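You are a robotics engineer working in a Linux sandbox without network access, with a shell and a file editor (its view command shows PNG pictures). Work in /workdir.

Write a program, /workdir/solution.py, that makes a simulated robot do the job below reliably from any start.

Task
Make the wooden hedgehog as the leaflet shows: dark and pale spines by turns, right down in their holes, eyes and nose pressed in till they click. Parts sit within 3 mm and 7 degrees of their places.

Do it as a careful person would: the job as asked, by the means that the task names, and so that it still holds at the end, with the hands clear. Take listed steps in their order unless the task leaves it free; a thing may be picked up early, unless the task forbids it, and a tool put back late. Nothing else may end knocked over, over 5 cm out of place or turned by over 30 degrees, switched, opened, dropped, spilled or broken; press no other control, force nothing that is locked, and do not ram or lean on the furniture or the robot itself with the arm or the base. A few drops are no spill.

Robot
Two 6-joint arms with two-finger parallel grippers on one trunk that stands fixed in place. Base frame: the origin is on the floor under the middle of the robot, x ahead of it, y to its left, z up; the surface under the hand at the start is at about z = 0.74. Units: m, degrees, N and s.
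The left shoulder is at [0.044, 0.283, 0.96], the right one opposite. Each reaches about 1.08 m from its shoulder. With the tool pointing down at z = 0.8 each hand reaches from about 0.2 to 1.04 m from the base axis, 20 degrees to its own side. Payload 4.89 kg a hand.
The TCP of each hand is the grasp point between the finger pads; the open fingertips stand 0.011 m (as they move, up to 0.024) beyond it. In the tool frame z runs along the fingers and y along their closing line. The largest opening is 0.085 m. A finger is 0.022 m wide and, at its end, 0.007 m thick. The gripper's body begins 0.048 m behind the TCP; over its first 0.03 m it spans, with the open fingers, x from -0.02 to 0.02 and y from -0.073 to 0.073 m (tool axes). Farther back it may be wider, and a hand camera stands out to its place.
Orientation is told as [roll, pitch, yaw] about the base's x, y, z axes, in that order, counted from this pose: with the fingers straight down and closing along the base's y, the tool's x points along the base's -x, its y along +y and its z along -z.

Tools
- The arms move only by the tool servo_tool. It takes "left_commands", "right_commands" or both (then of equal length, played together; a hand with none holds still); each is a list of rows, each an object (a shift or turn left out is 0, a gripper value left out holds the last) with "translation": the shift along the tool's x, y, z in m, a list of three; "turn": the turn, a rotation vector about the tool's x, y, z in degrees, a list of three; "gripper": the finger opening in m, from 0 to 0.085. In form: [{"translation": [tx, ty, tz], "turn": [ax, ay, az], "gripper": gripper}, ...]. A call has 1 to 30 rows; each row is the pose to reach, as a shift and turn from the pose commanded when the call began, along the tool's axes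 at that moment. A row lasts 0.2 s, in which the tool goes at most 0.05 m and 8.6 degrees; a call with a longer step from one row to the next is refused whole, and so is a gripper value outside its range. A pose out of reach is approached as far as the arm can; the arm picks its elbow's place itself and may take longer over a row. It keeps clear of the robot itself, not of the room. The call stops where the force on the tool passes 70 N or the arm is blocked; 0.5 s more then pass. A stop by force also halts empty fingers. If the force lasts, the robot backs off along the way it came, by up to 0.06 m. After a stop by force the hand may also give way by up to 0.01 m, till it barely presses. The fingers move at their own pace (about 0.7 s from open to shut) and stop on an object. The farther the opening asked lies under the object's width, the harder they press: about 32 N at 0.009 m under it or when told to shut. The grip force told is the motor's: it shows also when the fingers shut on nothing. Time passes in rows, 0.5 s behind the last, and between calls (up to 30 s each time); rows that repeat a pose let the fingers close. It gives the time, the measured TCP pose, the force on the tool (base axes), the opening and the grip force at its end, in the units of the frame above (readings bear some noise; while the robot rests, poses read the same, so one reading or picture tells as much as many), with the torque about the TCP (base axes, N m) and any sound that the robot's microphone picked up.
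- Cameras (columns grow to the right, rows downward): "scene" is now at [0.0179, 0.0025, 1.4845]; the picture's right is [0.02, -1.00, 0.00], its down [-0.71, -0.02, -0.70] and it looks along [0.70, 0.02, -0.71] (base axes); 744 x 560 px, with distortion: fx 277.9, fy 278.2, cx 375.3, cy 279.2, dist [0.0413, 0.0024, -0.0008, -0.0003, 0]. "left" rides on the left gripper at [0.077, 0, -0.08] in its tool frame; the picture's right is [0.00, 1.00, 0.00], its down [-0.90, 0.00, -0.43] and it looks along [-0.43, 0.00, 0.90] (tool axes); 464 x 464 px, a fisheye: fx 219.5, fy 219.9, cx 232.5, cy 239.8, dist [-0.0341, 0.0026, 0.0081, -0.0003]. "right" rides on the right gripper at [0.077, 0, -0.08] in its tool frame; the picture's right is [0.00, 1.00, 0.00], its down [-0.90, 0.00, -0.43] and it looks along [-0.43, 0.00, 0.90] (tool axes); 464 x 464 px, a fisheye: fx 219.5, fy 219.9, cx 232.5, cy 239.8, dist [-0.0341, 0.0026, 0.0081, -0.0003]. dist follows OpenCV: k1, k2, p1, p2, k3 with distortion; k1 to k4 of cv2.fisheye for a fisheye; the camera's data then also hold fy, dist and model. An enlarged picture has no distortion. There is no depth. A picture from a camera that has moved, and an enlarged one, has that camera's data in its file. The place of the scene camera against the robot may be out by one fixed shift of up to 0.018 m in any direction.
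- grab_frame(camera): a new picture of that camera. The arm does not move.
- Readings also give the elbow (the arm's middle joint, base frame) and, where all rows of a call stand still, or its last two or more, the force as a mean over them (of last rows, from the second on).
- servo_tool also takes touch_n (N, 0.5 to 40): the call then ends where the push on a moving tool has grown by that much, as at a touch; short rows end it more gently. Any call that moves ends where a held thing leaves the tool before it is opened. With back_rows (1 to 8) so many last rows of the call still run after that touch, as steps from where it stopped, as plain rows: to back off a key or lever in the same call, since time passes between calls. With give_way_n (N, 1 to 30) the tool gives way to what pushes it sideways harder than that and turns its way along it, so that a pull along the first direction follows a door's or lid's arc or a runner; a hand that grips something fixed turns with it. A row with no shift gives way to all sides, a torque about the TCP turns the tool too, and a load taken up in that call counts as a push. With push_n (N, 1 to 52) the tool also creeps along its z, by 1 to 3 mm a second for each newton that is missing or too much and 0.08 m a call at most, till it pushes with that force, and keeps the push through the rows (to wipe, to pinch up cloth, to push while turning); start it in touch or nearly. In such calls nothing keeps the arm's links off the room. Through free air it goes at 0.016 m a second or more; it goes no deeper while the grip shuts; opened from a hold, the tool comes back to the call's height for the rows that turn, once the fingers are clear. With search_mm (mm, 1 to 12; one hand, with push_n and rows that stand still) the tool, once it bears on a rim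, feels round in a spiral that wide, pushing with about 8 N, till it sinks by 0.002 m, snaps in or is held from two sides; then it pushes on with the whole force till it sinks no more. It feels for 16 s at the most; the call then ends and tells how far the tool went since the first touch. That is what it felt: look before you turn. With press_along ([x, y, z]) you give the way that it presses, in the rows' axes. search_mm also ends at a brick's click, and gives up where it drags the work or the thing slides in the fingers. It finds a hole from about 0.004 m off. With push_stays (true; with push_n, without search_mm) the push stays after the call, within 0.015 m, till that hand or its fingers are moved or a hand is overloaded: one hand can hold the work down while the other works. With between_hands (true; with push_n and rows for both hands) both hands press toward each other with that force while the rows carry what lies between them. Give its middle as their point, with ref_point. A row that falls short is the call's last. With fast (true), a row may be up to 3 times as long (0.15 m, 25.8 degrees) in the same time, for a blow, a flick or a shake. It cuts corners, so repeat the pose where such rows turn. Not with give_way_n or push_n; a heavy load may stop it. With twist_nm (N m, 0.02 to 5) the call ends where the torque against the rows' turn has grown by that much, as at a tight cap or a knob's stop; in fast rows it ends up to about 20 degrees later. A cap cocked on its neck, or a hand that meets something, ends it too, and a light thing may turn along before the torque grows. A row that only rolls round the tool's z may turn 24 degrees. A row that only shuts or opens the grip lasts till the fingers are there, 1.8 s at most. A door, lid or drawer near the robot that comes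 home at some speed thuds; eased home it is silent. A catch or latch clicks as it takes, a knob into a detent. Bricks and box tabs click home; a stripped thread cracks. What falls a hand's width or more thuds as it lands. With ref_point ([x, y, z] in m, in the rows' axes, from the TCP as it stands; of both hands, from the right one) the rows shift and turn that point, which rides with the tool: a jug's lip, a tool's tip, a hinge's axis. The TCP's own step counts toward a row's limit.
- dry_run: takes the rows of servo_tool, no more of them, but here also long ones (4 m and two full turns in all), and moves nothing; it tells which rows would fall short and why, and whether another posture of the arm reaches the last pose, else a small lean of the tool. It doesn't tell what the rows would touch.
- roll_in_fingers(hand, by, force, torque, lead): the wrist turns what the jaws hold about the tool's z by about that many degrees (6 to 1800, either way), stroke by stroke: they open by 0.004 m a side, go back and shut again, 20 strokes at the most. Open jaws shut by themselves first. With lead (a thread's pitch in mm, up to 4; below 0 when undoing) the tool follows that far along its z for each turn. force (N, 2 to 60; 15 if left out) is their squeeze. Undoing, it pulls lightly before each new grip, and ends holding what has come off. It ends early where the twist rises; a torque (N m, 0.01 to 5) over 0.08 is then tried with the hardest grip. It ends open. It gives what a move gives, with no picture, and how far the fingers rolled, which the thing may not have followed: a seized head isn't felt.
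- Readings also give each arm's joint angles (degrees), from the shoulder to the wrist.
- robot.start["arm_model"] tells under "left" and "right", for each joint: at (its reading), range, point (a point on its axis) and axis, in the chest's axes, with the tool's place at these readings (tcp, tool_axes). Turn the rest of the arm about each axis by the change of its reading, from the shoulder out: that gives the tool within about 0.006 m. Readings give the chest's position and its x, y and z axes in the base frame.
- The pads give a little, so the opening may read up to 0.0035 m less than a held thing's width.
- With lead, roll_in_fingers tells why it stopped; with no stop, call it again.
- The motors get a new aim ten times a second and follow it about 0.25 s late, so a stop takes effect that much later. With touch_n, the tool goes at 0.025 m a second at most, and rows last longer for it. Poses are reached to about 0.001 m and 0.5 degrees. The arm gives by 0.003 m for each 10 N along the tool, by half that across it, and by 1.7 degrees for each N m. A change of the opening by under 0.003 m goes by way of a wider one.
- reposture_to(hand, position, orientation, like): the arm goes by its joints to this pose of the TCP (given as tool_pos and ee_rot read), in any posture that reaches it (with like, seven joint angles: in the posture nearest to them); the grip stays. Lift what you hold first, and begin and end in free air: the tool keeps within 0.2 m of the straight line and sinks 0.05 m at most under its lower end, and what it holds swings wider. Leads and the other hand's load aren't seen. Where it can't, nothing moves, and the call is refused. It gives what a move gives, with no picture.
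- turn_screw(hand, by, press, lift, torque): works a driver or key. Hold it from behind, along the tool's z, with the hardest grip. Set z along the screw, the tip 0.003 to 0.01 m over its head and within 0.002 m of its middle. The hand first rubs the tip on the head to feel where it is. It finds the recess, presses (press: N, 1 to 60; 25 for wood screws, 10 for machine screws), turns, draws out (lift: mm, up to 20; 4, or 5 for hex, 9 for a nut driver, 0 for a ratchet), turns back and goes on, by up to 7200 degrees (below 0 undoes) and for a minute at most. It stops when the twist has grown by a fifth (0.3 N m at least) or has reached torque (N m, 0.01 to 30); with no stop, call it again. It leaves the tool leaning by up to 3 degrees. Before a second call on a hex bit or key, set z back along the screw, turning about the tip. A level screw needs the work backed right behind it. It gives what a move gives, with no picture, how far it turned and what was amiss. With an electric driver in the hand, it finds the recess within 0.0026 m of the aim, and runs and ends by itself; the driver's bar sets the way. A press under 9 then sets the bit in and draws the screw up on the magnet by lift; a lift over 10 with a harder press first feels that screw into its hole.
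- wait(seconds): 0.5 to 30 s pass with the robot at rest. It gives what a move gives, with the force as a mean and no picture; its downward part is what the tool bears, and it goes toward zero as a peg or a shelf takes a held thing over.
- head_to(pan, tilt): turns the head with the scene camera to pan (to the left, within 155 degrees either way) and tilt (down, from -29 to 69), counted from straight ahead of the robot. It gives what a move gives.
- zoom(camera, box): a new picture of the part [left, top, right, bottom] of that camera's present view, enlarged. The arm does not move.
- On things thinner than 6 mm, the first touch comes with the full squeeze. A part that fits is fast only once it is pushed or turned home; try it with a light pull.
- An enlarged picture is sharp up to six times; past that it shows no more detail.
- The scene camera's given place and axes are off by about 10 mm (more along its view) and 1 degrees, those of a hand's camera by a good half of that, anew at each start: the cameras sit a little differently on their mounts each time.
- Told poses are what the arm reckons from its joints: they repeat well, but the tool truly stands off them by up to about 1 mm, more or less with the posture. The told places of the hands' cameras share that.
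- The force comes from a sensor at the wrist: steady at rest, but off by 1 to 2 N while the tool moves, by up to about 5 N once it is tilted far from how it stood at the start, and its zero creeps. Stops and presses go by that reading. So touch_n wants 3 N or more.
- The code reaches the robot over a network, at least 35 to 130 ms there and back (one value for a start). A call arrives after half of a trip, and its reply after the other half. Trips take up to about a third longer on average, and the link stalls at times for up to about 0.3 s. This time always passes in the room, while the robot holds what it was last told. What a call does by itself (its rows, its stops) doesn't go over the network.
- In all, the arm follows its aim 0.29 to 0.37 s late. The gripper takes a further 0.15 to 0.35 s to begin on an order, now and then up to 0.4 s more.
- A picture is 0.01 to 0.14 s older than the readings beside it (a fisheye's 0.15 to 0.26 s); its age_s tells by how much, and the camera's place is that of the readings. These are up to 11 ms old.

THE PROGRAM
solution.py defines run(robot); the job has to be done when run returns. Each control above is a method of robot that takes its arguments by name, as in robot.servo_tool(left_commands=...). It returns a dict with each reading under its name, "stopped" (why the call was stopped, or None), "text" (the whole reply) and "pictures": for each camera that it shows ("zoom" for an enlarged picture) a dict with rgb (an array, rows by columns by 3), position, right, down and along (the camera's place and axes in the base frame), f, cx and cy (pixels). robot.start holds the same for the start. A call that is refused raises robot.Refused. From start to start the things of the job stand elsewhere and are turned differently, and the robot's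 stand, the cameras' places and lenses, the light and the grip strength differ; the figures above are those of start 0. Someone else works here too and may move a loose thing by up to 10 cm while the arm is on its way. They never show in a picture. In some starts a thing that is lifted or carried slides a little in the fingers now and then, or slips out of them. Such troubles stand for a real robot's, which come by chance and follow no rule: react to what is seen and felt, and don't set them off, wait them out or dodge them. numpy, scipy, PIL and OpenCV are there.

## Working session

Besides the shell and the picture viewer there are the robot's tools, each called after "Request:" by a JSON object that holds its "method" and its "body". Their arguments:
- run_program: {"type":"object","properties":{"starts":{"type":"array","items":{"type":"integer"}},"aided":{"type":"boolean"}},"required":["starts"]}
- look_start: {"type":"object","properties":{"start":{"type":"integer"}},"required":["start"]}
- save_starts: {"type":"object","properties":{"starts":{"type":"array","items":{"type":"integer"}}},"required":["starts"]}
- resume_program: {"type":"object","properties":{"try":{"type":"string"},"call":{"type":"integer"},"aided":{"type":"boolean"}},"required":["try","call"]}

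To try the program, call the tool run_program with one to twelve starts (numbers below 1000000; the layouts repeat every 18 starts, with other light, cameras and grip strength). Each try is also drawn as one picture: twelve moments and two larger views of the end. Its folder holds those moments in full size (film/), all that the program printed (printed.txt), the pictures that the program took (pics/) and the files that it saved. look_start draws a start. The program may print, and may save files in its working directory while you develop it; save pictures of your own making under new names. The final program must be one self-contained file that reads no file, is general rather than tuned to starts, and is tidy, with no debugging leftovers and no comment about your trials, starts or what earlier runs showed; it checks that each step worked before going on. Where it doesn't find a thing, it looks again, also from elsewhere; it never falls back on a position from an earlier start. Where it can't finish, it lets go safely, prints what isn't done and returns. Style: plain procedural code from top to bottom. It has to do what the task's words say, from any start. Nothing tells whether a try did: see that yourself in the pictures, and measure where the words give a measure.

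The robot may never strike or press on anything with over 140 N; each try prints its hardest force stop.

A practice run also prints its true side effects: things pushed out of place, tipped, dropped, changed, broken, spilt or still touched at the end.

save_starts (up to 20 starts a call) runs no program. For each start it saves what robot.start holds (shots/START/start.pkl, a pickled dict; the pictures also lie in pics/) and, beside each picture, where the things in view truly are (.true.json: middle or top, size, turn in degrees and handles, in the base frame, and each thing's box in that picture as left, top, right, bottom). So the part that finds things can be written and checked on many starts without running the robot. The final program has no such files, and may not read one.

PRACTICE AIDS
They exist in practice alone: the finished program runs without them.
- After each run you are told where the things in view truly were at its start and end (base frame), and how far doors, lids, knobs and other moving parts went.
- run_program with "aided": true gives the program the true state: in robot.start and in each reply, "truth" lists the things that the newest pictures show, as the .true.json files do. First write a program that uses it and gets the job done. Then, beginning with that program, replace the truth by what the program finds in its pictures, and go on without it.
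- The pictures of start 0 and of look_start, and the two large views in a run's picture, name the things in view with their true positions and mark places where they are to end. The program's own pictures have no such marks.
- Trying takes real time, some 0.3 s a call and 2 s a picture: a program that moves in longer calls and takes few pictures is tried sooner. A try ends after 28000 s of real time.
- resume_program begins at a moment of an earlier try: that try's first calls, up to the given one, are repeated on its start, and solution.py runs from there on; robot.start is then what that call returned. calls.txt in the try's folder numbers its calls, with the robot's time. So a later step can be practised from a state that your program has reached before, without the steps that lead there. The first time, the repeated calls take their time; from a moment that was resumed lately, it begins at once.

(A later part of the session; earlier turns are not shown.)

View /tmp/m.png

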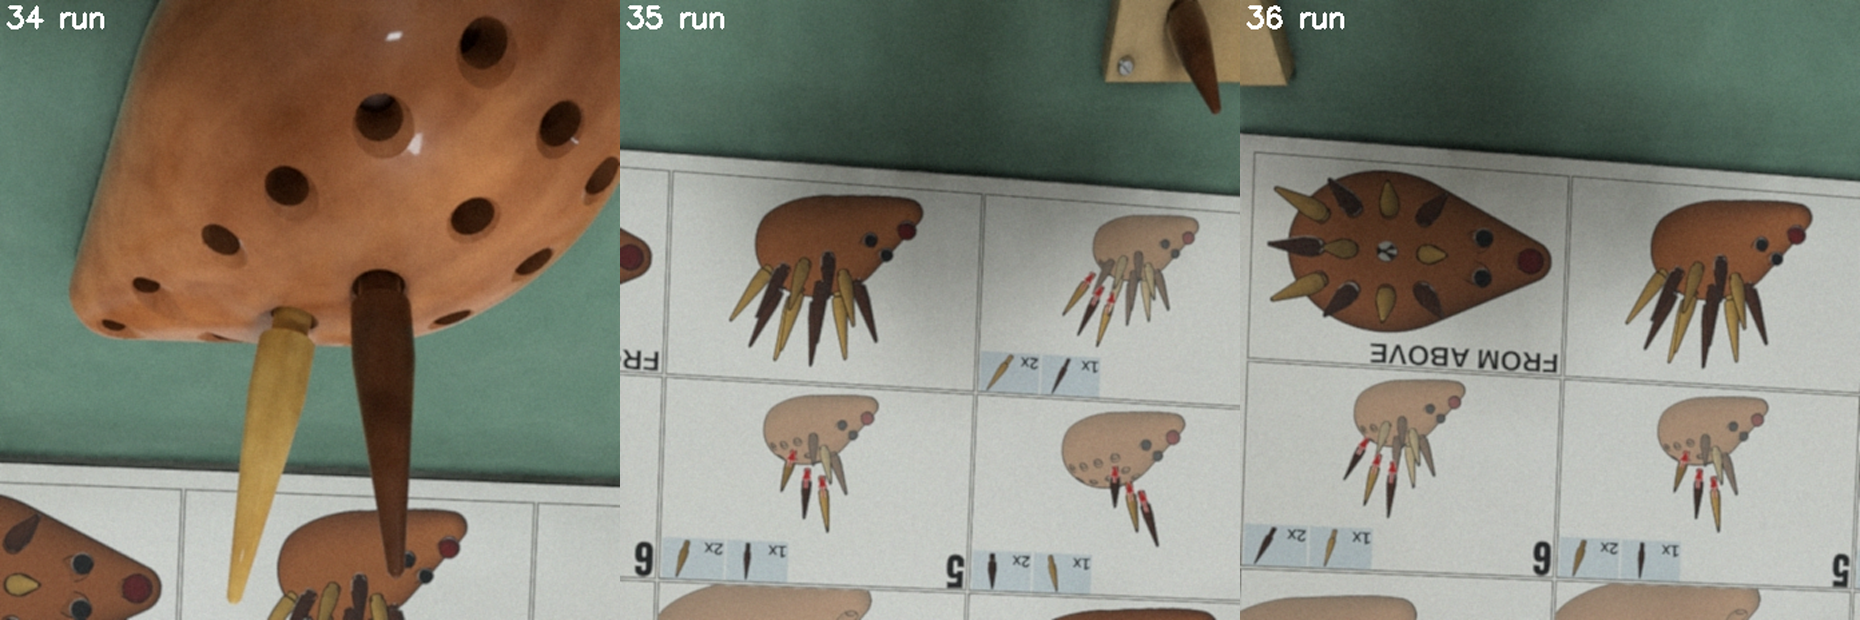

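```bash
cd /workdir && ls -la . src dev && wc -l src/*.py && cat build.sh && cat dev/ed.py && cat src/1_head.py src/2_geom.py
```

```text
.:
total 120
drwxr-xr-x  9 agent agent  4096 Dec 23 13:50 .
drwxr-xr-x 22 root  root   4096 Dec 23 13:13 ..
drwxr-xr-x  2 agent agent  4096 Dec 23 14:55 __pycache__
-rwxr-xr-x  1 agent agent   139 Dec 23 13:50 build.sh
drwxr-xr-x  2 agent agent  4096 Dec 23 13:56 dev
-rw-r--r--  1 agent agent   394 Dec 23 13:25 lm.py
-rw-r--r--  1 agent agent   666 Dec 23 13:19 mont.py
drwxr-xr-x  2 agent agent  4096 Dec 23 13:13 pics
drwxr-xr-x 35 agent agent  4096 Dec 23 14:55 runs
drwxr-xr-x 20 agent agent  4096 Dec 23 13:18 shots
-rw-r--r--  1 agent agent 71232 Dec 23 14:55 solution.py
drwxr-xr-x  2 agent agent  4096 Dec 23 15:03 src
drwxr-xr-x  3 agent agent  4096 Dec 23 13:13 start0

dev:
total 80
drwxr-xr-x 2 agent agent 4096 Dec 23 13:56 .
drwxr-xr-x 9 agent agent 4096 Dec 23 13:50 ..
-rw-r--r-- 1 agent agent 3461 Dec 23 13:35 base.py
-rw-r--r-- 1 agent agent 1446 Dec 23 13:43 col.py
-rw-r--r-- 1 agent agent 1744 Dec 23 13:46 cover.py
-rw-r--r-- 1 agent agent  734 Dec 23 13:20 e1.py
-rw-r--r-- 1 agent agent 1938 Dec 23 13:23 e2.py
-rw-r--r-- 1 agent agent 3717 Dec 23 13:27 e3.py
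-rw-r--r-- 1 agent agent 1480 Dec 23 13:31 e4.py
-rw-r--r-- 1 agent agent 2078 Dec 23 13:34 e5.py
-rw-r--r-- 1 agent agent 1656 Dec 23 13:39 e6.py
-rw-r--r-- 1 agent agent  683 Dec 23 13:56 ed.py
-rw-r--r-- 1 agent agent 2621 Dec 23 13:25 fit1.py
-rw-r--r-- 1 agent agent 3143 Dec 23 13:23 fit2.py
-rw-r--r-- 1 agent agent 1080 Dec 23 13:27 fit3.py
-rw-r--r-- 1 agent agent 6159 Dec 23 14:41 log.py
-rw-r--r-- 1 agent agent 2103 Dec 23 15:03 off.py
-rw-r--r-- 1 agent agent 1179 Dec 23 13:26 ortho.py
-rw-r--r-- 1 agent agent 1114 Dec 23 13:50 show.py

src:
total 104
drwxr-xr-x 2 agent agent  4096 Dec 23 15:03 .
drwxr-xr-x 9 agent agent  4096 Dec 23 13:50 ..
-rw-r--r-- 1 agent agent  3574 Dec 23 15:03 1_head.py
-rw-r--r-- 1 agent agent  7924 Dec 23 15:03 2_geom.py
-rw-r--r-- 1 agent agent  4163 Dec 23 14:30 3_plan.py
-rw-r--r-- 1 agent agent  5013 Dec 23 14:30 4_move.py
-rw-r--r-- 1 agent agent 15400 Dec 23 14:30 5_see.py
-rw-r--r-- 1 agent agent 13695 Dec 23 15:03 6_find.py
-rw-r--r-- 1 agent agent 10496 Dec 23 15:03 6b_loose.py
-rw-r--r-- 1 agent agent  8388 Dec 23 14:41 7_hand.py
-rw-r--r-- 1 agent agent  5749 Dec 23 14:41 8_body.py
-rw-r--r-- 1 agent agent   847 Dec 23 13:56 9_run.py
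   88 src/1_head.py
  207 src/2_geom.py
   90 src/3_plan.py
  123 src/4_move.py
  304 src/5_see.py
  302 src/6_find.py
  220 src/6b_loose.py
  201 src/7_hand.py
  117 src/8_body.py
   28 src/9_run.py
 1680 total
#!/bin/sh
# build.sh [extra files] -> solution.py
cd /workdir && cat src/[0-9]*.py "$@" > solution.py && python3 -m py_compile solution.py
import glob
def sub(old,new,count=1):
    hits=[f for f in glob.glob('/workdir/src/*.py')+['/workdir/dev/log.py'] if old in open(f).read()]
    assert len(hits)==1 and (count==0 or open(hits[0]).read().count(old)==count),(hits,old[:80])
    s=open(hits[0]).read(); open(hits[0],'w').write(s.replace(old,new))
def func(name,new):
    import re
    hits=[f for f in glob.glob('/workdir/src/*.py') if '\ndef %s('%name in '\n'+open(f).read()]
    assert len(hits)==1,(hits,name)
    s='\n'+open(hits[0]).read(); a=s.index('\ndef %s('%name)+1; b=s.find('\n\n\n',a); b=len(s) if b<0 else b+3
    open(hits[0],'w').write((s[:a]+(new.strip('\n')+'\n\n\n' if new.strip() else '')+s[b:])[1:])
"""Builds the wooden hedgehog: eyes, nose, then the spines row by row from the front.

Lengths are in mm and angles in degrees. Places are in base axes, with z counted from the mat.
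A part's place is its foot (the end that goes into a hole) and its axis (from the foot outward).
"""
import heapq
from types import SimpleNamespace

import cv2
import numpy as np
from scipy.ndimage import gaussian_filter1d
from scipy.optimize import least_squares
from scipy.spatial.transform import Rotation

# ---------------------------------------------------------------- the robot

HANDS = ("left", "right")
SIDE = {"left": 1, "right": -1}
OTHER = {"left": "right", "right": "left"}
UP = np.array([0.0, 0.0, 1.0])
FINGERS_DOWN = np.diag([-1.0, 1.0, -1.0])
TABLE_HEIGHT = 740.0
ARM_ROOT = np.array([60.0, 420.0, 220.0])
ARM_LENGTH, ARM_OFFSET, WRIST_OFFSET, HAND_LENGTH = 817.0, 134.0, 100.0, 241.7
FINGERTIP = 24.0
FINGER_LINK = 58.0
WIDE_OPEN = 85.0
PAD_GIVE = 0.1  # mm for each newton on the fingertips
CALIBRATION_VIEWS = [(330, -20, 0, 20), (200, 70, 28, 22), (170, -20, -20, 12), (180, -110, 28, 26)]
SURVEY_SPOTS = [(780.0, 120.0), (760.0, -20.0), (720.0, 260.0)]
PARKING = np.array([560.0, 380.0, 270.0])

# ---------------------------------------------------------------- the kit

# The body is the hull of two ellipsoids (centre, half axes); its snout points along its -x.
BODY_LUMPS = np.array([[[22.07, 0, 14.11], [59.96, 49.92, 45.41]],
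                       [[-67.78, 0, 13.83], [13.41, 13.16, 12.39]]])

CROWN = np.array([22.0, 0.0, 59.3])

# The leaflet's steps: the part, the middle of its hole's rim, the hole's lean back and sideways.
STEPS = [
    ("eye", (-38.38, 12.59, 34.74), 0, 0),
    ("eye", (-38.38, -12.59, 34.74), 0, 0),
    ("nose", (-68.43, 0, 24.01), 0, 0),
    ("pale", (-2.03, 0, 54.78), -12.1, 0),
    ("dark", (-0.92, 22.48, 49.71), -12.1, 14.4),
    ("dark", (-0.92, -22.48, 49.71), -12.1, -14.4),
    ("dark", (20.9, 0, 58.64), 1.5, 0),
    ("pale", (20.69, 25.93, 51.88), 1.5, 15.8),
    ("pale", (20.69, -25.93, 51.88), 1.5, -15.8),
    ("pale", (43.75, 0, 55.4), 14.8, 0),
    ("dark", (42.01, 25.14, 49.12), 14.8, 16.2),
    ("dark", (42.01, -25.14, 49.12), 14.8, -16.2),
    ("dark", (63.52, 0, 45.46), 27.4, 0),
    ("pale", (61.22, 20.41, 41.55), 27.4, 15.5),
    ("pale", (61.22, -20.41, 41.55), 27.4, -15.5),
]

NOSE_STEP = 2

# A spine's radius along its length, from the foot.
SPINE_PROFILE = np.array([(0, 2.9), (1.2, 4), (19, 4), (19.1, 4.8), (20.5, 6), (30, 6),
                          (35.5, 5.65), (48, 4.5), (60.6, 3.1), (75.6, 1.45), (76.5, 0.8)])
SPINE_LENGTH = 76.5
EDGE_SHADE = 0.1  # a round part's edge shows this much within its true outline
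SPINES = ("dark", "pale")
COUNT = {"eye": 2, "nose": 1, "dark": 6, "pale": 6}
STEM_RADIUS = 3.0
RADIUS = {"eye": 6.0, "nose": 8.0, "dark": 6.0, "pale": 6.0}
DARK_RADIUS = {"eye": 5.5, "nose": 7.7}  # a glass bead's very rim mirrors what is behind it
THICKEST_AT = {"eye": 14.0, "nose": 17.0, "dark": 28.0, "pale": 28.0}
HOLE_RADIUS = {"eye": 3.2, "nose": 3.2, "dark": 4.13, "pale": 4.13}
HOLE_DEPTH = {"eye": 7.7, "nose": 7.2, "dark": 13.8, "pale": 13.8}
CLEAR_RISE = {"eye": 35.0, "nose": 35.0, "dark": 82.0, "pale": 82.0}
BEAD_ENTRY = 4.0

RACK_HALF = np.array([85.0, 42.0])
RACK_HEIGHT = 20.0
RACK_SLOTS = [(x, y, 4.0) for x in (-18.5, 23.5, 65.5) for y in (-20.0, 20.0)]
CLUTTER_HEIGHT = 85.0
MAP_PITCH = 4
MAP_XS, MAP_YS = np.arange(480, 1100, MAP_PITCH), np.arange(-560, 560, MAP_PITCH)

# What the program knows at the moment; run() fills it.
world = SimpleNamespace()


# ---------------------------------------------------------------- geometry

def length(v):
    return np.linalg.norm(v, axis=-1)


def unit(v):
    v = np.asarray(v, float)
    return v / np.maximum(length(v), 1e-9)[..., None]


def turn(vector):
    return Rotation.from_rotvec(np.array(vector, float), degrees=True).as_matrix()


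def turn_vector(matrix):
    return Rotation.from_matrix(matrix).as_rotvec(degrees=True)


def angle_between(a, b):
    return np.degrees(np.arctan2(length(np.cross(a, b)), np.sum(a * b, axis=-1)))


def swing(a, b):
    """The smallest turn that takes direction a to direction b."""
    return turn(unit(np.cross(a, b)) * angle_between(a, b)[..., None])


def wrap(angle):
    return (angle + 180) % 360 - 180


def ring(axis, count):
    """Directions all round an axis."""
    first = unit(np.cross(axis, [0, 1, 0] if abs(axis[1]) < 0.9 else [1, 0, 0]))
    angles = np.arange(count)[:, None] * 2 * np.pi / count
    return np.cos(angles) * first + np.sin(angles) * np.cross(axis, first)


def grid(*axes):
    return np.stack(np.meshgrid(*axes, indexing="ij"), -1).reshape(-1, len(axes)).astype(float)


def placed(pose, points):
    """Points of a thing that stands at pose = (x, y, z, yaw), in base axes."""
    return pose[:3] + np.asarray(points, float) @ turn(UP * pose[3]).T


def tool_axes(yaw, pitch=0.0):
    return turn(UP * yaw) @ turn([0, pitch, 0]) @ FINGERS_DOWN


def wrist_yaw(hand, axes):
    """How far the tool is rolled about its own z, counted within the wrist's range."""
    upright = axes @ FINGERS_DOWN
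    yaw = np.degrees(np.arctan2(upright[..., 1, 0] - upright[..., 0, 1],
                                upright[..., 0, 0] + upright[..., 1, 1]))
    return wrap(yaw + 20 * SIDE[hand]) - 20 * SIDE[hand]


def spare_reach(hand, tcp, axes):
    """How much farther the arm could stretch at these poses; below zero where it cannot go."""
    side = SIDE[hand]
    wrist = tcp - axes[..., 2] * HAND_LENGTH - ARM_ROOT * [1, side, 1]
    heading = (np.arctan2(wrist[..., 1], wrist[..., 0])
               + side * np.arcsin(ARM_OFFSET / np.maximum(length(wrist[..., :2]), ARM_OFFSET)))
    across = np.stack([-np.sin(heading), np.cos(heading), 0 * heading], -1)
    link = unit(np.cross(axes[..., 2], across))
    spare = ARM_LENGTH - length(wrist + side * ARM_OFFSET * across - WRIST_OFFSET * link)
    roll = angle_between(link, -axes[..., 0])
    bend = abs(angle_between(across, axes[..., 2]) - 90)
    twist = abs(wrist_yaw(hand, axes) + 20 * side)
    return np.where((roll < 155) & (twist < 150) & (bend < 62), spare, -100.0)


def hole_place(step, body):
    """The rim's middle and the axis of a step's hole."""
    _, rim, back, sideways = STEPS[step]
    axis = unit([np.tan(np.radians(back)), np.tan(np.radians(sideways)), 1])
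    return placed(body, rim), turn(UP * body[3]) @ axis


def make_part(kind, foot, axis):
    return SimpleNamespace(kind=kind, foot=np.array(foot, float), axis=unit(axis))


def middle_of(part):
    return part.foot + part.axis * THICKEST_AT[part.kind]


def part_around(kind, middle, axis):
    return make_part(kind, middle - unit(axis) * THICKEST_AT[kind], axis)


def lying_part(kind, spot, heading):
    """A part as it rests on a level spot, its top toward a level direction."""
    slope = 0 if kind in SPINES else (RADIUS[kind] - STEM_RADIUS) / THICKEST_AT[kind]
    return part_around(kind, spot + UP * RADIUS[kind], heading + UP * slope)


def seated_part(step, body):
    kind = STEPS[step][0]
    rim, axis = hole_place(step, body)
    return make_part(kind, rim - axis * HOLE_DEPTH[kind], axis)


def known_parts():
    return world.parts + [seated_part(step, world.body) for step in world.filled]


def body_extreme(normals):
    """The body's outermost point in each direction, in its own axes."""
    back, snout = (centre + normals * half ** 2 / length(normals * half)[..., None]
                   for centre, half in BODY_LUMPS)
    return np.where(np.sum((back - snout) * normals, -1, keepdims=True) > 0, back, snout)


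def body_skin():
    """Points all over the body's upper side, in its own axes."""
    count = np.arange(260)
    height = (count + 0.5) / len(count)
    flat = np.sqrt(1 - height ** 2)
    dome = np.c_[flat * np.cos(count * 2.4), flat * np.sin(count * 2.4), height]
    points = [BODY_LUMPS[0, 0] + dome * BODY_LUMPS[0, 1], BODY_LUMPS[1, 0] + dome[::9] * BODY_LUMPS[1, 1]]
    arch = np.linspace(0, np.pi, 13)
    normals = np.c_[np.full(13, -0.43), np.cos(arch), np.sin(arch)]
    back, snout = (centre + normals * half ** 2 / length(normals * half)[:, None] for centre, half in BODY_LUMPS)
    points += [back + (snout - back) * share for share in np.linspace(0.1, 0.9, 10)]
    return np.concatenate(points)


def balls(points, radius):
    return np.c_[points, np.broadcast_to(radius, len(points))]


def part_balls(part):
    if part.kind in SPINES:
        stations = np.linspace(4, SPINE_LENGTH - 1.5, 16)
        radii = np.interp(stations, *SPINE_PROFILE.T)
    else:
        stations = np.array([STEM_RADIUS, THICKEST_AT[part.kind]])
        radii = [STEM_RADIUS, RADIUS[part.kind]]
    return balls(part.foot + stations[:, None] * part.axis, radii)


def rack_balls(rack):
    top = grid(np.linspace(-1, 1, 25), np.linspace(-1, 1, 13), [1]) * [*RACK_HALF, RACK_HEIGHT]
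    return balls(placed(rack, top), 1.0)


def body_balls(body, steps):
    return np.concatenate([balls(placed(body, body_skin()), 0.5)]
                          + [part_balls(seated_part(step, body)) for step in steps])


def surroundings(without=None):
    """Everything on the mat but the hedgehog, as balls (x, y, z, radius)."""
    return np.concatenate([world.clutter] + [rack_balls(rack) for rack in world.racks.values()]
                          + [part_balls(part) for part in world.parts if part is not without])


def obstacles(without=None, without_step=None):
    if world.body is None:
        return surroundings(without)
    steps = [step for step in world.filled if step != without_step]
    return np.concatenate([surroundings(without), body_balls(world.body, steps)])


def fingertip_at(opening):
    """How far beyond the TCP the fingertips stand; they draw back as they open."""
    return FINGERTIP - FINGER_LINK + np.sqrt(FINGER_LINK ** 2 - (opening / 2 - 5) ** 2)


def gripper_boxes(opening):
    """The hand as boxes (x, |y| and z ranges in tool axes), for fingers that open this far."""
    half = opening / 2
    tip = fingertip_at(opening)
    return np.array([
        [(-11, 11), (half - 5, half + 7.5), (tip - 38, min(tip + 1, FINGERTIP))],
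        [(-7.5, 7.5), (half - 5, half + 14), (tip - 42, tip - 5.5)],
        [(-14, 14), (0, half + 19), (-50, tip - 39)],
        [(-14, 14), (0, half + 35), (-50, tip - 44)],
        [(-19.5, 19.5), (0, half + 15), (-70, tip - 48)],
        [(-14, 14), (0, half + 44), (-70, tip - 54)],
        [(-20, 20), (0, 73), (-100, -45)],
        [(-42, 42), (0, 45), (-150, -85)],
        [(52, 103), (0, 24), (-125, -75)],
        [(-60, -30), (0, 24), (-128, -77)],
        [(-52, 52), (0, 52), (-300, -150)],
    ], np.float32)


def clearance(tcp, axes, opening, things):
    """The hand's least distance from the things and the mat, for each of many poses."""
    boxes = gripper_boxes(opening)
    corners = np.concatenate([grid(x, (-y[1], y[1]), z) for x, y, z in boxes])
    corners = tcp[:, None] + corners @ axes.transpose(0, 2, 1)
    least = corners[..., 2].min(1) * 3
    things = things[length(things[:, None, :2] - tcp[::4, :2]).min(1) < 200]
    if len(things):
        x, y, z = ((things[:, :3] - tcp[:, None]) @ axes).astype(np.float32).transpose(2, 0, 1).copy()
        for box in boxes:
            squares = sum((v - np.clip(v, low, high)) ** 2 for v, (low, high) in zip((x, abs(y), z), box))
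            least = np.minimum(least, (np.sqrt(squares) - things[:, 3].astype(np.float32)).min(1))
    return least
```

```bash
cd /workdir && cat src/3_plan.py src/4_move.py
```

```text
# ---------------------------------------------------------------- choosing grasps

def make_grasp(kind, lean, offset, bite):
    """A part as it lies in the tool's axes: its foot leans toward the hand camera by `lean`,
    and its thickest place is `offset` off the pads' middle and `bite` within their tips."""
    axis = -np.array([np.sin(np.radians(lean)), 0, np.cos(np.radians(lean))])
    return make_part(kind, [offset, 0, FINGERTIP - bite] - axis * THICKEST_AT[kind], axis)


def poses_round(grasp, place):
    """Tool poses, all round the part's axis, that bring a part held like this to that place."""
    level = unit(np.cross(UP, place.axis)) if place.axis[2] < 0.999 else np.array([0.0, 1.0, 0.0])
    closing = unit(np.cross(grasp.axis, np.cross([0, 1, 0], grasp.axis)))
    first = (np.c_[place.axis, level, np.cross(place.axis, level)]
             @ np.c_[grasp.axis, closing, np.cross(grasp.axis, closing)].T)
    axes = turn(np.arange(0, 360, 5)[:, None] * place.axis) @ first
    return place.foot - axes @ grasp.foot, axes


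def way_out(place):
    """Standing parts are drawn out along their axis, lying ones are lifted."""
    return place.axis if place.axis[2] > 0.7 else UP


def best_pose(hand, grasp, place, opening, things):
    """The best of those poses, with its merit; a merit below zero means that none will do."""
    tcp, axes = poses_round(grasp, place)
    out = way_out(place)
    spare = np.minimum(spare_reach(hand, tcp, axes), spare_reach(hand, tcp + CLEAR_RISE[place.kind] * out, axes))
    tilt = angle_between(axes[:, :, 2], -UP)
    usable = (spare > 6) & (tilt < 58)
    if out is UP:
        usable &= abs(axes[:, 2, 1]) < 0.2
    if not usable.any():
        return SimpleNamespace(merit=-100.0, room=-100.0)
    tcp, axes, spare, tilt = tcp[usable], axes[usable], spare[usable], tilt[usable]
    room = np.minimum(clearance(tcp, axes, opening, things), clearance(tcp + 18 * out, axes, opening, things))
    comfort = (np.minimum(spare, 40) / 20 - tilt / 40
               - (abs(wrist_yaw(hand, axes) + 20 * SIDE[hand]) / 100) ** 2)
    merit = np.where(room > 0.5, 16 + comfort - 10 * np.exp(-np.maximum(room - 0.5, 0) / 2), room - 1)
    best = merit.argmax()
    return SimpleNamespace(tcp=tcp[best], axes=axes[best], merit=merit[best], room=room[best], spare=spare[best])


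def is_lying(part):
    return part.axis[2] < 0.7


def pick_opening(kind):
    return 2 * RADIUS[kind] + 10


def release_opening(kind):
    return 2 * RADIUS[kind] + 4.5


def entry_place(step):
    """Where a part is let go: a spine right down in its hole, a bead with its stem begun."""
    part = seated_part(step, world.body)
    if part.kind not in SPINES:
        part.foot += UP * (HOLE_DEPTH[part.kind] - BEAD_ENTRY)
    return part


def grasps_for(part):
    """Ways to hold a part so that it can be stood up, each with what speaks against it."""
    if is_lying(part):
        leans = (35, 42, 50, 58) if part.kind in SPINES else (22, 28, 34, 40)
        return [(make_grasp(part.kind, lean, -7.5, 3.5), 0.0) for lean in leans]
    offsets, bites = ((-5, 0, 5), (2.5, 0)) if part.kind in SPINES else ((-6, 0, 6), (4, 3))
    return [(make_grasp(part.kind, lean, offset, bite), abs(lean - 5) / 20 + abs(offset) / 10 + (bite < bites[0]))
            for lean in (0, 10, 20, 30) for offset in offsets for bite in bites]


def choose_plan(parts, target):
    """The best part, hand, grasp and picking pose for bringing one of the parts to a place."""
    best = None
    for part in parts:
        things = obstacles(part)
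        for hand in HANDS:
            for grasp, drawback in grasps_for(part):
                put = best_pose(hand, grasp, target, release_opening(part.kind), things)
                if put.merit > 0:
                    pick = best_pose(hand, grasp, part, pick_opening(part.kind), things)
                    merit = put.merit + pick.merit - drawback + 0.7 * (hand == nearer_hand(part.foot))
                    if pick.merit > 0 and (best is None or merit > best.merit):
                        best = SimpleNamespace(part=part, hand=hand, grasp=grasp, axes=pick.axes, merit=merit)
    return best


# ---------------------------------------------------------------- moving

def tool_pose(hand):
    tcp = np.array(world.reading[hand + "_tool_pos"]) * 1000 - world.origin[hand]
    axes = Rotation.from_euler("xyz", world.reading[hand + "_ee_rot"], degrees=True).as_matrix()
    return tcp, axes @ FINGERS_DOWN


def opening_of(hand):
    return world.reading[hand + "_grip_width"] * 1000


def force_on(hand):
    return np.array(world.reading[hand + "_ft_force"])


def servo(hand, rows, **options):
    """Plays rows, and tells why they were stopped, if they were."""
    world.reading = world.robot.servo_tool(**{hand + "_commands": rows}, **options)
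    heard = [line for line in world.reading["text"].splitlines() if line.startswith("heard")]
    world.clicks += any("snap" in line or "click" in line for line in heard)
    return world.reading["stopped"]


def set_fingers(hand, opening):
    servo(hand, [{"gripper": opening / 1000}])


def poses_between(hand, start, end, step):
    """Evenly spaced poses up to the end; the wrist rolls the way that its range allows."""
    yaws = [wrist_yaw(hand, axes) for _, axes in (start, end)]
    tilts = [turn_vector(swing(-UP, axes[:, 2])) for _, axes in (start, end)]
    angle = abs(yaws[1] - yaws[0]) + length(tilts[1] - tilts[0])
    count = int(max(length(end[0] - start[0]) / step, angle / 8)) + 1
    return [(start[0] + (end[0] - start[0]) * share,
             turn(tilts[0] + (tilts[1] - tilts[0]) * share) @ tool_axes(yaws[0] + (yaws[1] - yaws[0]) * share))
            for share in np.arange(1, count + 1) / count]


def aimed_pose(hand):
    """The pose that the arm was last told: rows count from it, not from where the tool is."""
    return world.aim[hand].tcp - world.origin[hand], world.aim[hand].axes


def note_aim(hand, tcp, axes, doubt):
    """Notes the arm's aim, drawn toward the measured pose as far as it is in doubt (0 to 1)."""
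    place, true_axes = tool_pose(hand)
    aim = world.aim[hand]
    aim.tcp = tcp + (place - tcp) * doubt + world.origin[hand]
    aim.axes = turn(turn_vector(true_axes @ axes.T) * doubt) @ axes
    if doubt:
        aim.doubt = max(doubt / (1 + doubt), 0.1)


def move(hand, stops, step=40.0, opening=None, touch=None):
    """Goes through poses (tcp, axes), and tells why it was stopped, if it was."""
    path = [aimed_pose(hand)]
    for stop in stops:
        path += poses_between(hand, path[-1], stop, step)
    path = path[1:] + ([] if touch else path[-1:])
    options = {"touch_n": touch} if touch else {}
    fingers = {} if opening is None else {"gripper": opening / 1000}
    while path:
        tcp, axes = aimed_pose(hand)
        leg, path = path[:30], path[30:]
        stopped = servo(hand, [{"translation": ((place - tcp) @ axes / 1000).tolist(),
                                "turn": turn_vector(axes.T @ aim).tolist(), **fingers} for place, aim in leg], **options)
        if not stopped and length(tool_pose(hand)[0] - leg[-1][0]) > (15 if touch else 3):
            stopped = "the arm fell short"
        note_aim(hand, *leg[-1], 1 if stopped else 0 if touch else world.aim[hand].doubt)
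        if stopped:
            return stopped
    return None


def shift(hand, by, **options):
    tcp, axes = aimed_pose(hand)
    return move(hand, [(tcp + by, axes)], **options)


def in_room(grasp, tcp, axes):
    """The place of a part that is held like this by a tool at that pose."""
    return make_part(grasp.kind, tcp + axes @ grasp.foot, axes @ grasp.axis)


def in_tool(part, tcp, axes):
    return make_part(part.kind, (part.foot - tcp) @ axes, part.axis @ axes)


def room_along(hand, start, end, opening, things):
    """The least distance that the hand and its load keep from the things on a straight way."""
    tcp, axes = map(np.array, zip(start, *poses_between(hand, start, end, 12.0)))
    room = clearance(tcp, axes, opening, things).min()
    if world.held[hand]:
        load = part_balls(world.held[hand])[:8:2]
        places = (tcp[:, None] + load[:, :3] @ axes.transpose(0, 2, 1)).reshape(-1, 1, 3)
        room = min(room, (length(places - things[:, :3]) - things[:, 3]).min(initial=99) - 7)
    return room


def travel(hand, tcp, axes, opening=None, then=()):
    """Goes to a pose over whatever is in the way, and on through the poses of `then`."""
    if length(tcp - parking_place(hand)) > 1:
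        park(OTHER[hand])
    here, here_axes = aimed_pose(hand)
    things = obstacles()
    widest = max(opening_of(hand), opening or 0)
    for height in np.arange(min(here[2], tcp[2], 250), 270, 15):
        way = [(np.r_[here[:2], max(here[2], height)], here_axes), (np.r_[tcp[:2], max(tcp[2], height)], axes)]
        if room_along(hand, *way, widest, things) > 12:
            break
    return move(hand, way + [(tcp, axes), *then], opening=opening)


def parking_place(hand):
    return PARKING * [1, SIDE[hand], 1]


def park(hand):
    if length(tool_pose(hand)[0] - parking_place(hand)) > 30:
        travel(hand, parking_place(hand), FINGERS_DOWN)
```

```bash
cd /workdir && cat src/5_see.py
```

```text
# ---------------------------------------------------------------- pictures

def read_mount(hand):
    """Where the hand's camera is said to sit on the tool."""
    lens = world.robot.start["pictures"][hand]
    tcp, axes = tool_pose(hand)
    place = (np.array(lens["position"]) * 1000 - world.origin[hand] - tcp) @ axes
    return SimpleNamespace(lens=lens, place=place, axes=axes.T @ np.c_[lens["right"], lens["down"], lens["along"]],
                           error=np.zeros(6), mat_hue=-0.2)


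def camera_of(view, nudge=0.0):
    """The true place and axes of the camera that took a view."""
    error = world.camera[view.hand].error + nudge
    return view.place - world.origin[view.hand] + view.axes @ error[:3], view.axes @ turn(error[3:])


def project(view, points, nudge=0.0):
    place, axes = camera_of(view, nudge)
    local = (points - place) @ axes
    return view.centre + view.f * local[..., :2] / np.maximum(local[..., 2:], 1.0)


def ray_through(view, pixel):
    place, axes = camera_of(view)
    return place, unit(axes @ np.r_[(pixel - view.centre) / view.f, 1])


def pixels_per_mm(view, point):
    place, axes = camera_of(view)
    return view.f / ((point - place) @ axes[:, 2])


def look_up(image, pixels, outside=0):
    column, row = np.moveaxis(np.rint(pixels).astype(int), -1, 0)
    inside = (column >= 0) & (row >= 0) & (column < image.shape[1]) & (row < image.shape[0])
    return np.where(inside, image[row * inside, column * inside], outside)


def make_view(hand, picture):
    """A picture with its camera, its colours told against the mat's, and where the fingers hide it."""
    view = SimpleNamespace(hand=hand, tool=tool_pose(hand), f=picture["f"],
                           centre=np.array([picture["cx"], picture["cy"]]),
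                           place=np.array(picture["position"]) * 1000,
                           axes=np.c_[picture["right"], picture["down"], picture["along"]],
                           rgb=cv2.GaussianBlur(picture["rgb"].astype(np.float32), (0, 0), 0.8))
    red, green, blue = np.log(view.rgb + 8).transpose(2, 0, 1)
    greenish = (2 * green - red - blue > 0.25) & (green > blue)
    if greenish.mean() > 0.1:
        world.camera[hand].mat_hue = np.median((red - green)[greenish])
    view.warmth = red - green - world.camera[hand].mat_hue
    view.light = green
    view.clear = np.zeros(green.shape, np.uint8)
    view.clear[2:-2, 2:-2] = 1
    half = opening_of(hand) / 2
    for x, y, z in gripper_boxes(2 * half)[:7]:
        for side in (-1, 1):
            corners = view.tool[0] + grid(x, [side * (half - 0.8), side * (y[1] + 1)], z) @ view.tool[1].T
            cv2.fillConvexPoly(view.clear, cv2.convexHull(project(view, corners).astype(np.int32)), 0)
    return view


def take_view(hand, centre, radius):
    """An enlarged picture of what lies within a radius of a point."""
    camera = world.camera[hand]
    tcp, axes = tool_pose(hand)
    sight = centre - tcp - axes @ camera.place
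    local = (sight + radius * ring(unit(sight), 16)) @ axes @ camera.axes - camera.error[:3]
    angle = np.radians(angle_between(local, UP))[:, None]
    angle = angle * np.polyval([*camera.lens["dist"][::-1], 1], angle ** 2)
    rim = [camera.lens["cx"], camera.lens["cy"]] + camera.lens["f"] * angle * unit(local[:, :2])
    size = camera.lens["rgb"].shape[0]
    half = int(np.clip(np.ptp(rim, axis=0).max() / 2, 39, 0.4 * size))
    column, row = (int(v) for v in np.clip((rim.min(0) + rim.max(0)) / 2, half, size - half))
    reply = world.robot.zoom(camera=hand, box=[column - half, row - half, column + half, row + half])
    return make_view(hand, reply["pictures"]["zoom"])


def look_at(hand, point, radius, distance, yaw=0.0, pitch=0.0, bearing=15.0, opening=WIDE_OPEN):
    """Brings the camera to see a point `bearing` off the fingers' direction, and takes a view."""
    sight = np.array([-np.sin(np.radians(bearing)), 0, np.cos(np.radians(bearing))])
    outward = unit(np.cross(point - ARM_ROOT * [1, SIDE[hand], 1], UP))
    for lean in range(0, 50, 5):
        axes = turn(outward * lean) @ tool_axes(yaw, pitch)
        tcp = point - axes @ (sight * distance + world.camera[hand].place)
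        while clearance(tcp[None], axes[None], WIDE_OPEN, obstacles())[0] < 15:
            tcp = tcp - axes @ sight * 15
        if spare_reach(hand, tcp, axes) > 15:
            break
    travel(hand, tcp, axes, opening=None if world.held[hand] else opening)
    return take_view(hand, point, radius)


# ---------------------------------------------------------------- fitting shapes to pictures
# A shape is a list of convex pieces. Each is a cloud of points, with the change of colour
# that is expected outward across its outline (None for any change).

FROM_WOOD_TO_MAT = np.array([-2.0, 2.0, 0.0])
OUT_OF_A_HOLE = np.array([1.0, 0.0, 0.0])
OFF_A_BEAD = np.array([0.0, 1.0, 0.0])


def contour(pixels, cloud, spacing):
    """Points of a convex cloud along its outline in a picture, and the outline's normals there."""
    order = cv2.convexHull(pixels.astype(np.float32), returnPoints=False)[:, 0]
    following = np.roll(order, -1)
    sides = pixels[following] - pixels[order]
    run = np.r_[0, np.cumsum(length(sides))]
    stations = np.linspace(0, run[-1], int(np.clip(run[-1] / spacing, 20, 160)), endpoint=False)
    side = np.searchsorted(run, stations, "right") - 1
    share = ((stations - run[side]) / length(sides)[side])[:, None]
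    points = cloud[order[side]] * (1 - share) + cloud[following[side]] * share
    return points, unit(sides[side])[:, ::-1] * [1, -1]


def hidden(view, points, blockers):
    """Which points lie behind one of these balls."""
    place = camera_of(view)[0]
    towards = blockers[:, :3] - place
    along = unit(points - place) @ towards.T
    near = length(towards) ** 2 - along ** 2 < (blockers[:, 3] + 1) ** 2
    return (near & (along < length(points - place)[:, None] + 3)).any(1)


def edge_strength(view, pixels, normals, change, offsets):
    """From 0 to 1, how clearly an edge crosses each normal at each offset."""
    places = pixels[:, None] + normals[:, None] * offsets[:, None]
    beside = (normals[:, ::-1] * [1.5, -1.5])[:, None]
    colours = sum(cv2.remap(view.rgb, (places + k * beside).astype(np.float32), None, cv2.INTER_CUBIC,
                            borderMode=cv2.BORDER_REPLICATE) for k in (-1, 0, 1)) / 3
    level = gaussian_filter1d(colours.mean(2), 8, axis=1)[..., None] + 25
    slope = np.gradient(colours, offsets, axis=1) / level
    if change is None:
        slope = length(slope * 2 - slope.mean(2, keepdims=True) * 1.5)
    else:
        slope = np.maximum(slope @ change, 0)
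    peak = np.zeros(slope.shape, bool)
    peak[:, 1:-1] = (slope[:, 1:-1] > slope[:, :-2]) & (slope[:, 1:-1] >= slope[:, 2:])
    return peak * np.clip((slope - 0.008) / (slope + 0.02), 0, 1)


def best_amounts(strength, offsets, rates, drift):
    """How much of each way to move lays most outline points on edges.

    A point moves by rates @ amounts; drift is what has been used of each way already."""
    chance = np.random.default_rng(0)
    count, ways = rates.shape
    amounts = np.zeros(ways)
    width = offsets[-1] / 2
    while width > 0.7:
        blur = np.exp(-0.5 * ((offsets[:, None] - offsets) / max(width / 4, 0.8)) ** 2).astype(np.float32)
        reward = np.pad(np.sqrt(strength ** 2 @ blur ** 2), ((0, 0), (1, 1)))
        spread = np.linalg.inv(np.eye(ways) + rates.T @ rates / (count * width ** 2))
        trials = amounts + chance.multivariate_normal(np.zeros(ways), spread, 1200) * np.linspace(0, 1.3, 1200)[:, None] ** 0.4
        columns = np.clip(np.rint((trials @ rates.T - offsets[0]) / (offsets[1] - offsets[0])) + 1, 0, len(offsets) + 1)
        scores = reward[np.arange(count), columns.astype(int)].sum(1) - 0.5 * length(trials + drift) ** 2
        amounts = trials[scores.argmax()]
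        width *= 0.6
    for width in (1.5, 1.2, 1.0, 0.8, 0.8, 0.8):
        pull = strength * np.exp(-0.5 * ((offsets - (rates @ amounts)[:, None]) / width) ** 2)
        weight = pull.sum(1) / (pull.sum(1) + 0.2)
        aims = pull @ offsets / (pull.sum(1) + 1e-9)
        amounts = np.linalg.solve(rates.T * weight @ rates + 2 * np.eye(ways), rates.T @ (weight * aims) - 2 * drift)
    on_edge = (strength * (abs(offsets - (rates @ amounts)[:, None]) < 1.5)).max(1)
    return amounts, np.minimum(on_edge / 0.4, 1)


def moved(points, pivot, motion):
    return pivot + motion[:3] + (points - pivot) @ turn(motion[3:6]).T


def fit_shape(views, shape, pivot, ways, reaches, blockers, solid=False):
    """Moves a shape till its outline lies on the views' edges.

    Each row of `ways` is a likely motion: a shift, a turn about the pivot and a nudge of the camera.
    Gives the motion, and for each piece how well the points of its visible outline lie on edges."""
    amounts = np.zeros(len(ways))
    for reach in reaches:
        reach = max(4, round(reach * max(pixels_per_mm(view, pivot) for view in views)))
        offsets = np.arange(-reach, reach + 0.1, 0.5)
        motion = amounts @ ways
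        strengths, rates, owners = [], [], []
        for view in views:
            flat = [project(view, moved(cloud, pivot, motion), motion[6:]) for cloud, _ in shape]
            for index, (cloud, change) in enumerate(shape):
                points, normals = contour(flat[index], cloud, 4)
                pixels, *others = (project(view, moved(points, pivot, m), m[6:]) for m in [motion, *(motion + ways / 50)])
                seen = (look_up(view.clear, pixels) > 0) & ~hidden(view, moved(points, pivot, motion), blockers)
                if solid:
                    hull = cv2.convexHull(flat[1 - index].astype(np.float32))
                    seen &= [cv2.pointPolygonTest(hull, tuple(pixel), True) < -1 for pixel in pixels]
                strengths.append(edge_strength(view, pixels, normals, change, offsets)[seen])
                rates.append(50 * np.sum((others - pixels) * normals, axis=2).T[seen])
                owners += [index] * seen.sum()
        if len(owners) < 10:
            return amounts @ ways, [np.zeros(0)] * len(shape)
        step, on_edge = best_amounts(np.concatenate(strengths), offsets, np.concatenate(rates), amounts)
        amounts = amounts + step
    return amounts @ ways, [on_edge[np.equal(owners, index)] for index in range(len(shape))]


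def share_on_edges(pieces):
    points = np.concatenate(pieces)
    return points.sum() / (len(points) + 3)


def ways_to_move(shifts=(), turns=(), camera=()):
    return np.array([np.r_[v, np.zeros(9)] for v in shifts] + [np.r_[0, 0, 0, v, np.zeros(6)] for v in turns]
                    + [np.r_[np.zeros(6), v] for v in camera])


def globe(count):
    height = np.linspace(-1, 1, count)
    angle = np.arange(count) * np.pi * (3 - np.sqrt(5))
    return np.c_[np.sqrt(1 - height ** 2) * np.cos(angle), np.sqrt(1 - height ** 2) * np.sin(angle), height]


def body_cloud():
    cloud = np.concatenate([centre + globe(count) * half for (centre, half), count in zip(BODY_LUMPS, (5000, 1000))])
    return cloud[cloud[:, 2] > 0]


def rack_cloud():
    return grid((-1, 1), (-1, 1), (0, 1)) * [*RACK_HALF, RACK_HEIGHT]


def body_shape(body):
    shape = [(placed(body, body_cloud()), FROM_WOOD_TO_MAT)]
    for step, (kind, *_) in enumerate(STEPS):
        if step not in world.filled:
            rim, axis = hole_place(step, body)
            shape.append((rim + HOLE_RADIUS[kind] * ring(axis, 48), OUT_OF_A_HOLE))
    return shape


def part_shape(part):
    """The tenon or stem, and the head."""
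    def turned(profile):
        return np.concatenate([part.foot + part.axis * station + radius * ring(part.axis, 36)
                               for station, radius in profile])
    if part.kind in SPINES:
        outline = SPINE_PROFILE - [0, EDGE_SHADE]
        return [(turned(outline[:3]), None), (turned(outline[3:]), None)]
    return [(turned([(0, STEM_RADIUS - 0.5), (0.5, STEM_RADIUS), (10, STEM_RADIUS)]), None),
            (middle_of(part) + DARK_RADIUS[part.kind] * globe(1000), OFF_A_BEAD)]


def blockers_for(hand, skip_step=None, skip_part=None, load=True):
    """The parts that may hide something from a hand's camera, as balls."""
    parts = [seated_part(step, world.body) for step in world.filled if step != skip_step]
    parts += [part for part in world.parts if part is not skip_part]
    if load and world.held[hand]:
        parts.append(in_room(world.held[hand], *tool_pose(hand)))
    return np.concatenate([np.zeros((0, 4))] + [part_balls(part) for part in parts])


def fit_body(views, body, slack, height_slack=0.7, camera=()):
    """The body's pose near a guess, how well it fits (0 to 1), and the nudge that the camera wants."""
    pivot = placed(body, [10, 0, 40])
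    ways = ways_to_move(np.diag([slack, slack, height_slack]), [UP * slack], camera)
    motion, pieces = fit_shape(views, body_shape(body), pivot, ways, (2 * slack, 1.2, 0.6), blockers_for(views[0].hand))
    return np.r_[moved(body[:3], pivot, motion), body[3] + motion[5]], share_on_edges(pieces), motion[6:]


def fit_part(views, part, ways, reach, blockers, pivot=None):
    """A part's place near a guess, and how well its tenon and its head fit (0 to 1)."""
    pivot = middle_of(part) if pivot is None else pivot
    motion, pieces = fit_shape(views, part_shape(part), pivot, ways, (reach, reach / 2, 0.8), blockers, solid=True)
    found = make_part(part.kind, moved(part.foot, pivot, motion), turn(motion[3:6]) @ part.axis)
    return found, share_on_edges(pieces[:1]), share_on_edges(pieces[1:])


def fit_ball(views, bead, shifts, blockers):
    """A bead's place near a guess, told by its ball alone, and how well that fits (0 to 1)."""
    reaches = (2 * length(shifts).max(), 1.5, 0.8)
    motion, pieces = fit_shape(views, part_shape(bead)[1:], bead.foot, ways_to_move(shifts), reaches, blockers)
    return make_part(bead.kind, bead.foot + motion[:3], bead.axis), share_on_edges(pieces)


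def search_on_mat(view, cloud, warmth, centre, span, yaws):
    """Where a wooden thing of this shape and warmth lies with mat all round it, and how well (0 to 1)."""
    wood = np.exp(-0.5 * ((view.warmth - warmth) / 0.17) ** 2)
    mat = np.clip((0.3 - view.warmth) / 0.2, 0, 1)
    inner, outer = (np.where(view.clear, image, 0.5) for image in (wood, 0.7 * mat + 0.3 * (1 - wood)))
    best = (-1.0, None)
    for pitch in (9.0, 3.0, 1.0):
        steps = np.arange(-span, span + 0.1, pitch)
        shifts = grid(steps, steps, [0])[:, None]
        best = (-1.0, None)
        for yaw in yaws:
            points = placed(np.r_[centre[:2], 0, yaw], cloud)
            scale = pixels_per_mm(view, points.mean(0))
            points, normals = contour(project(view, points), points, 12 * scale)
            pixels = project(view, points + shifts)
            margin = normals * scale * (2 + pitch / 2)
            inside = (look_up(inner, pixels - margin, 0.4).mean(1)
                      + look_up(inner, (pixels + pixels.mean(1, keepdims=True)) / 2, 0.4).mean(1)) / 2
            scores = inside * look_up(outer, pixels + margin, 0.4).mean(1)
            if scores.max() > best[0]:
                best = (scores.max(), np.r_[centre[:2] + shifts[scores.argmax(), 0, :2], 0, yaw])
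        centre, span, yaws = best[1], 4 * pitch / 3, best[1][3] + np.arange(-3, 4) * pitch / 2
    return best[1], best[0]
```

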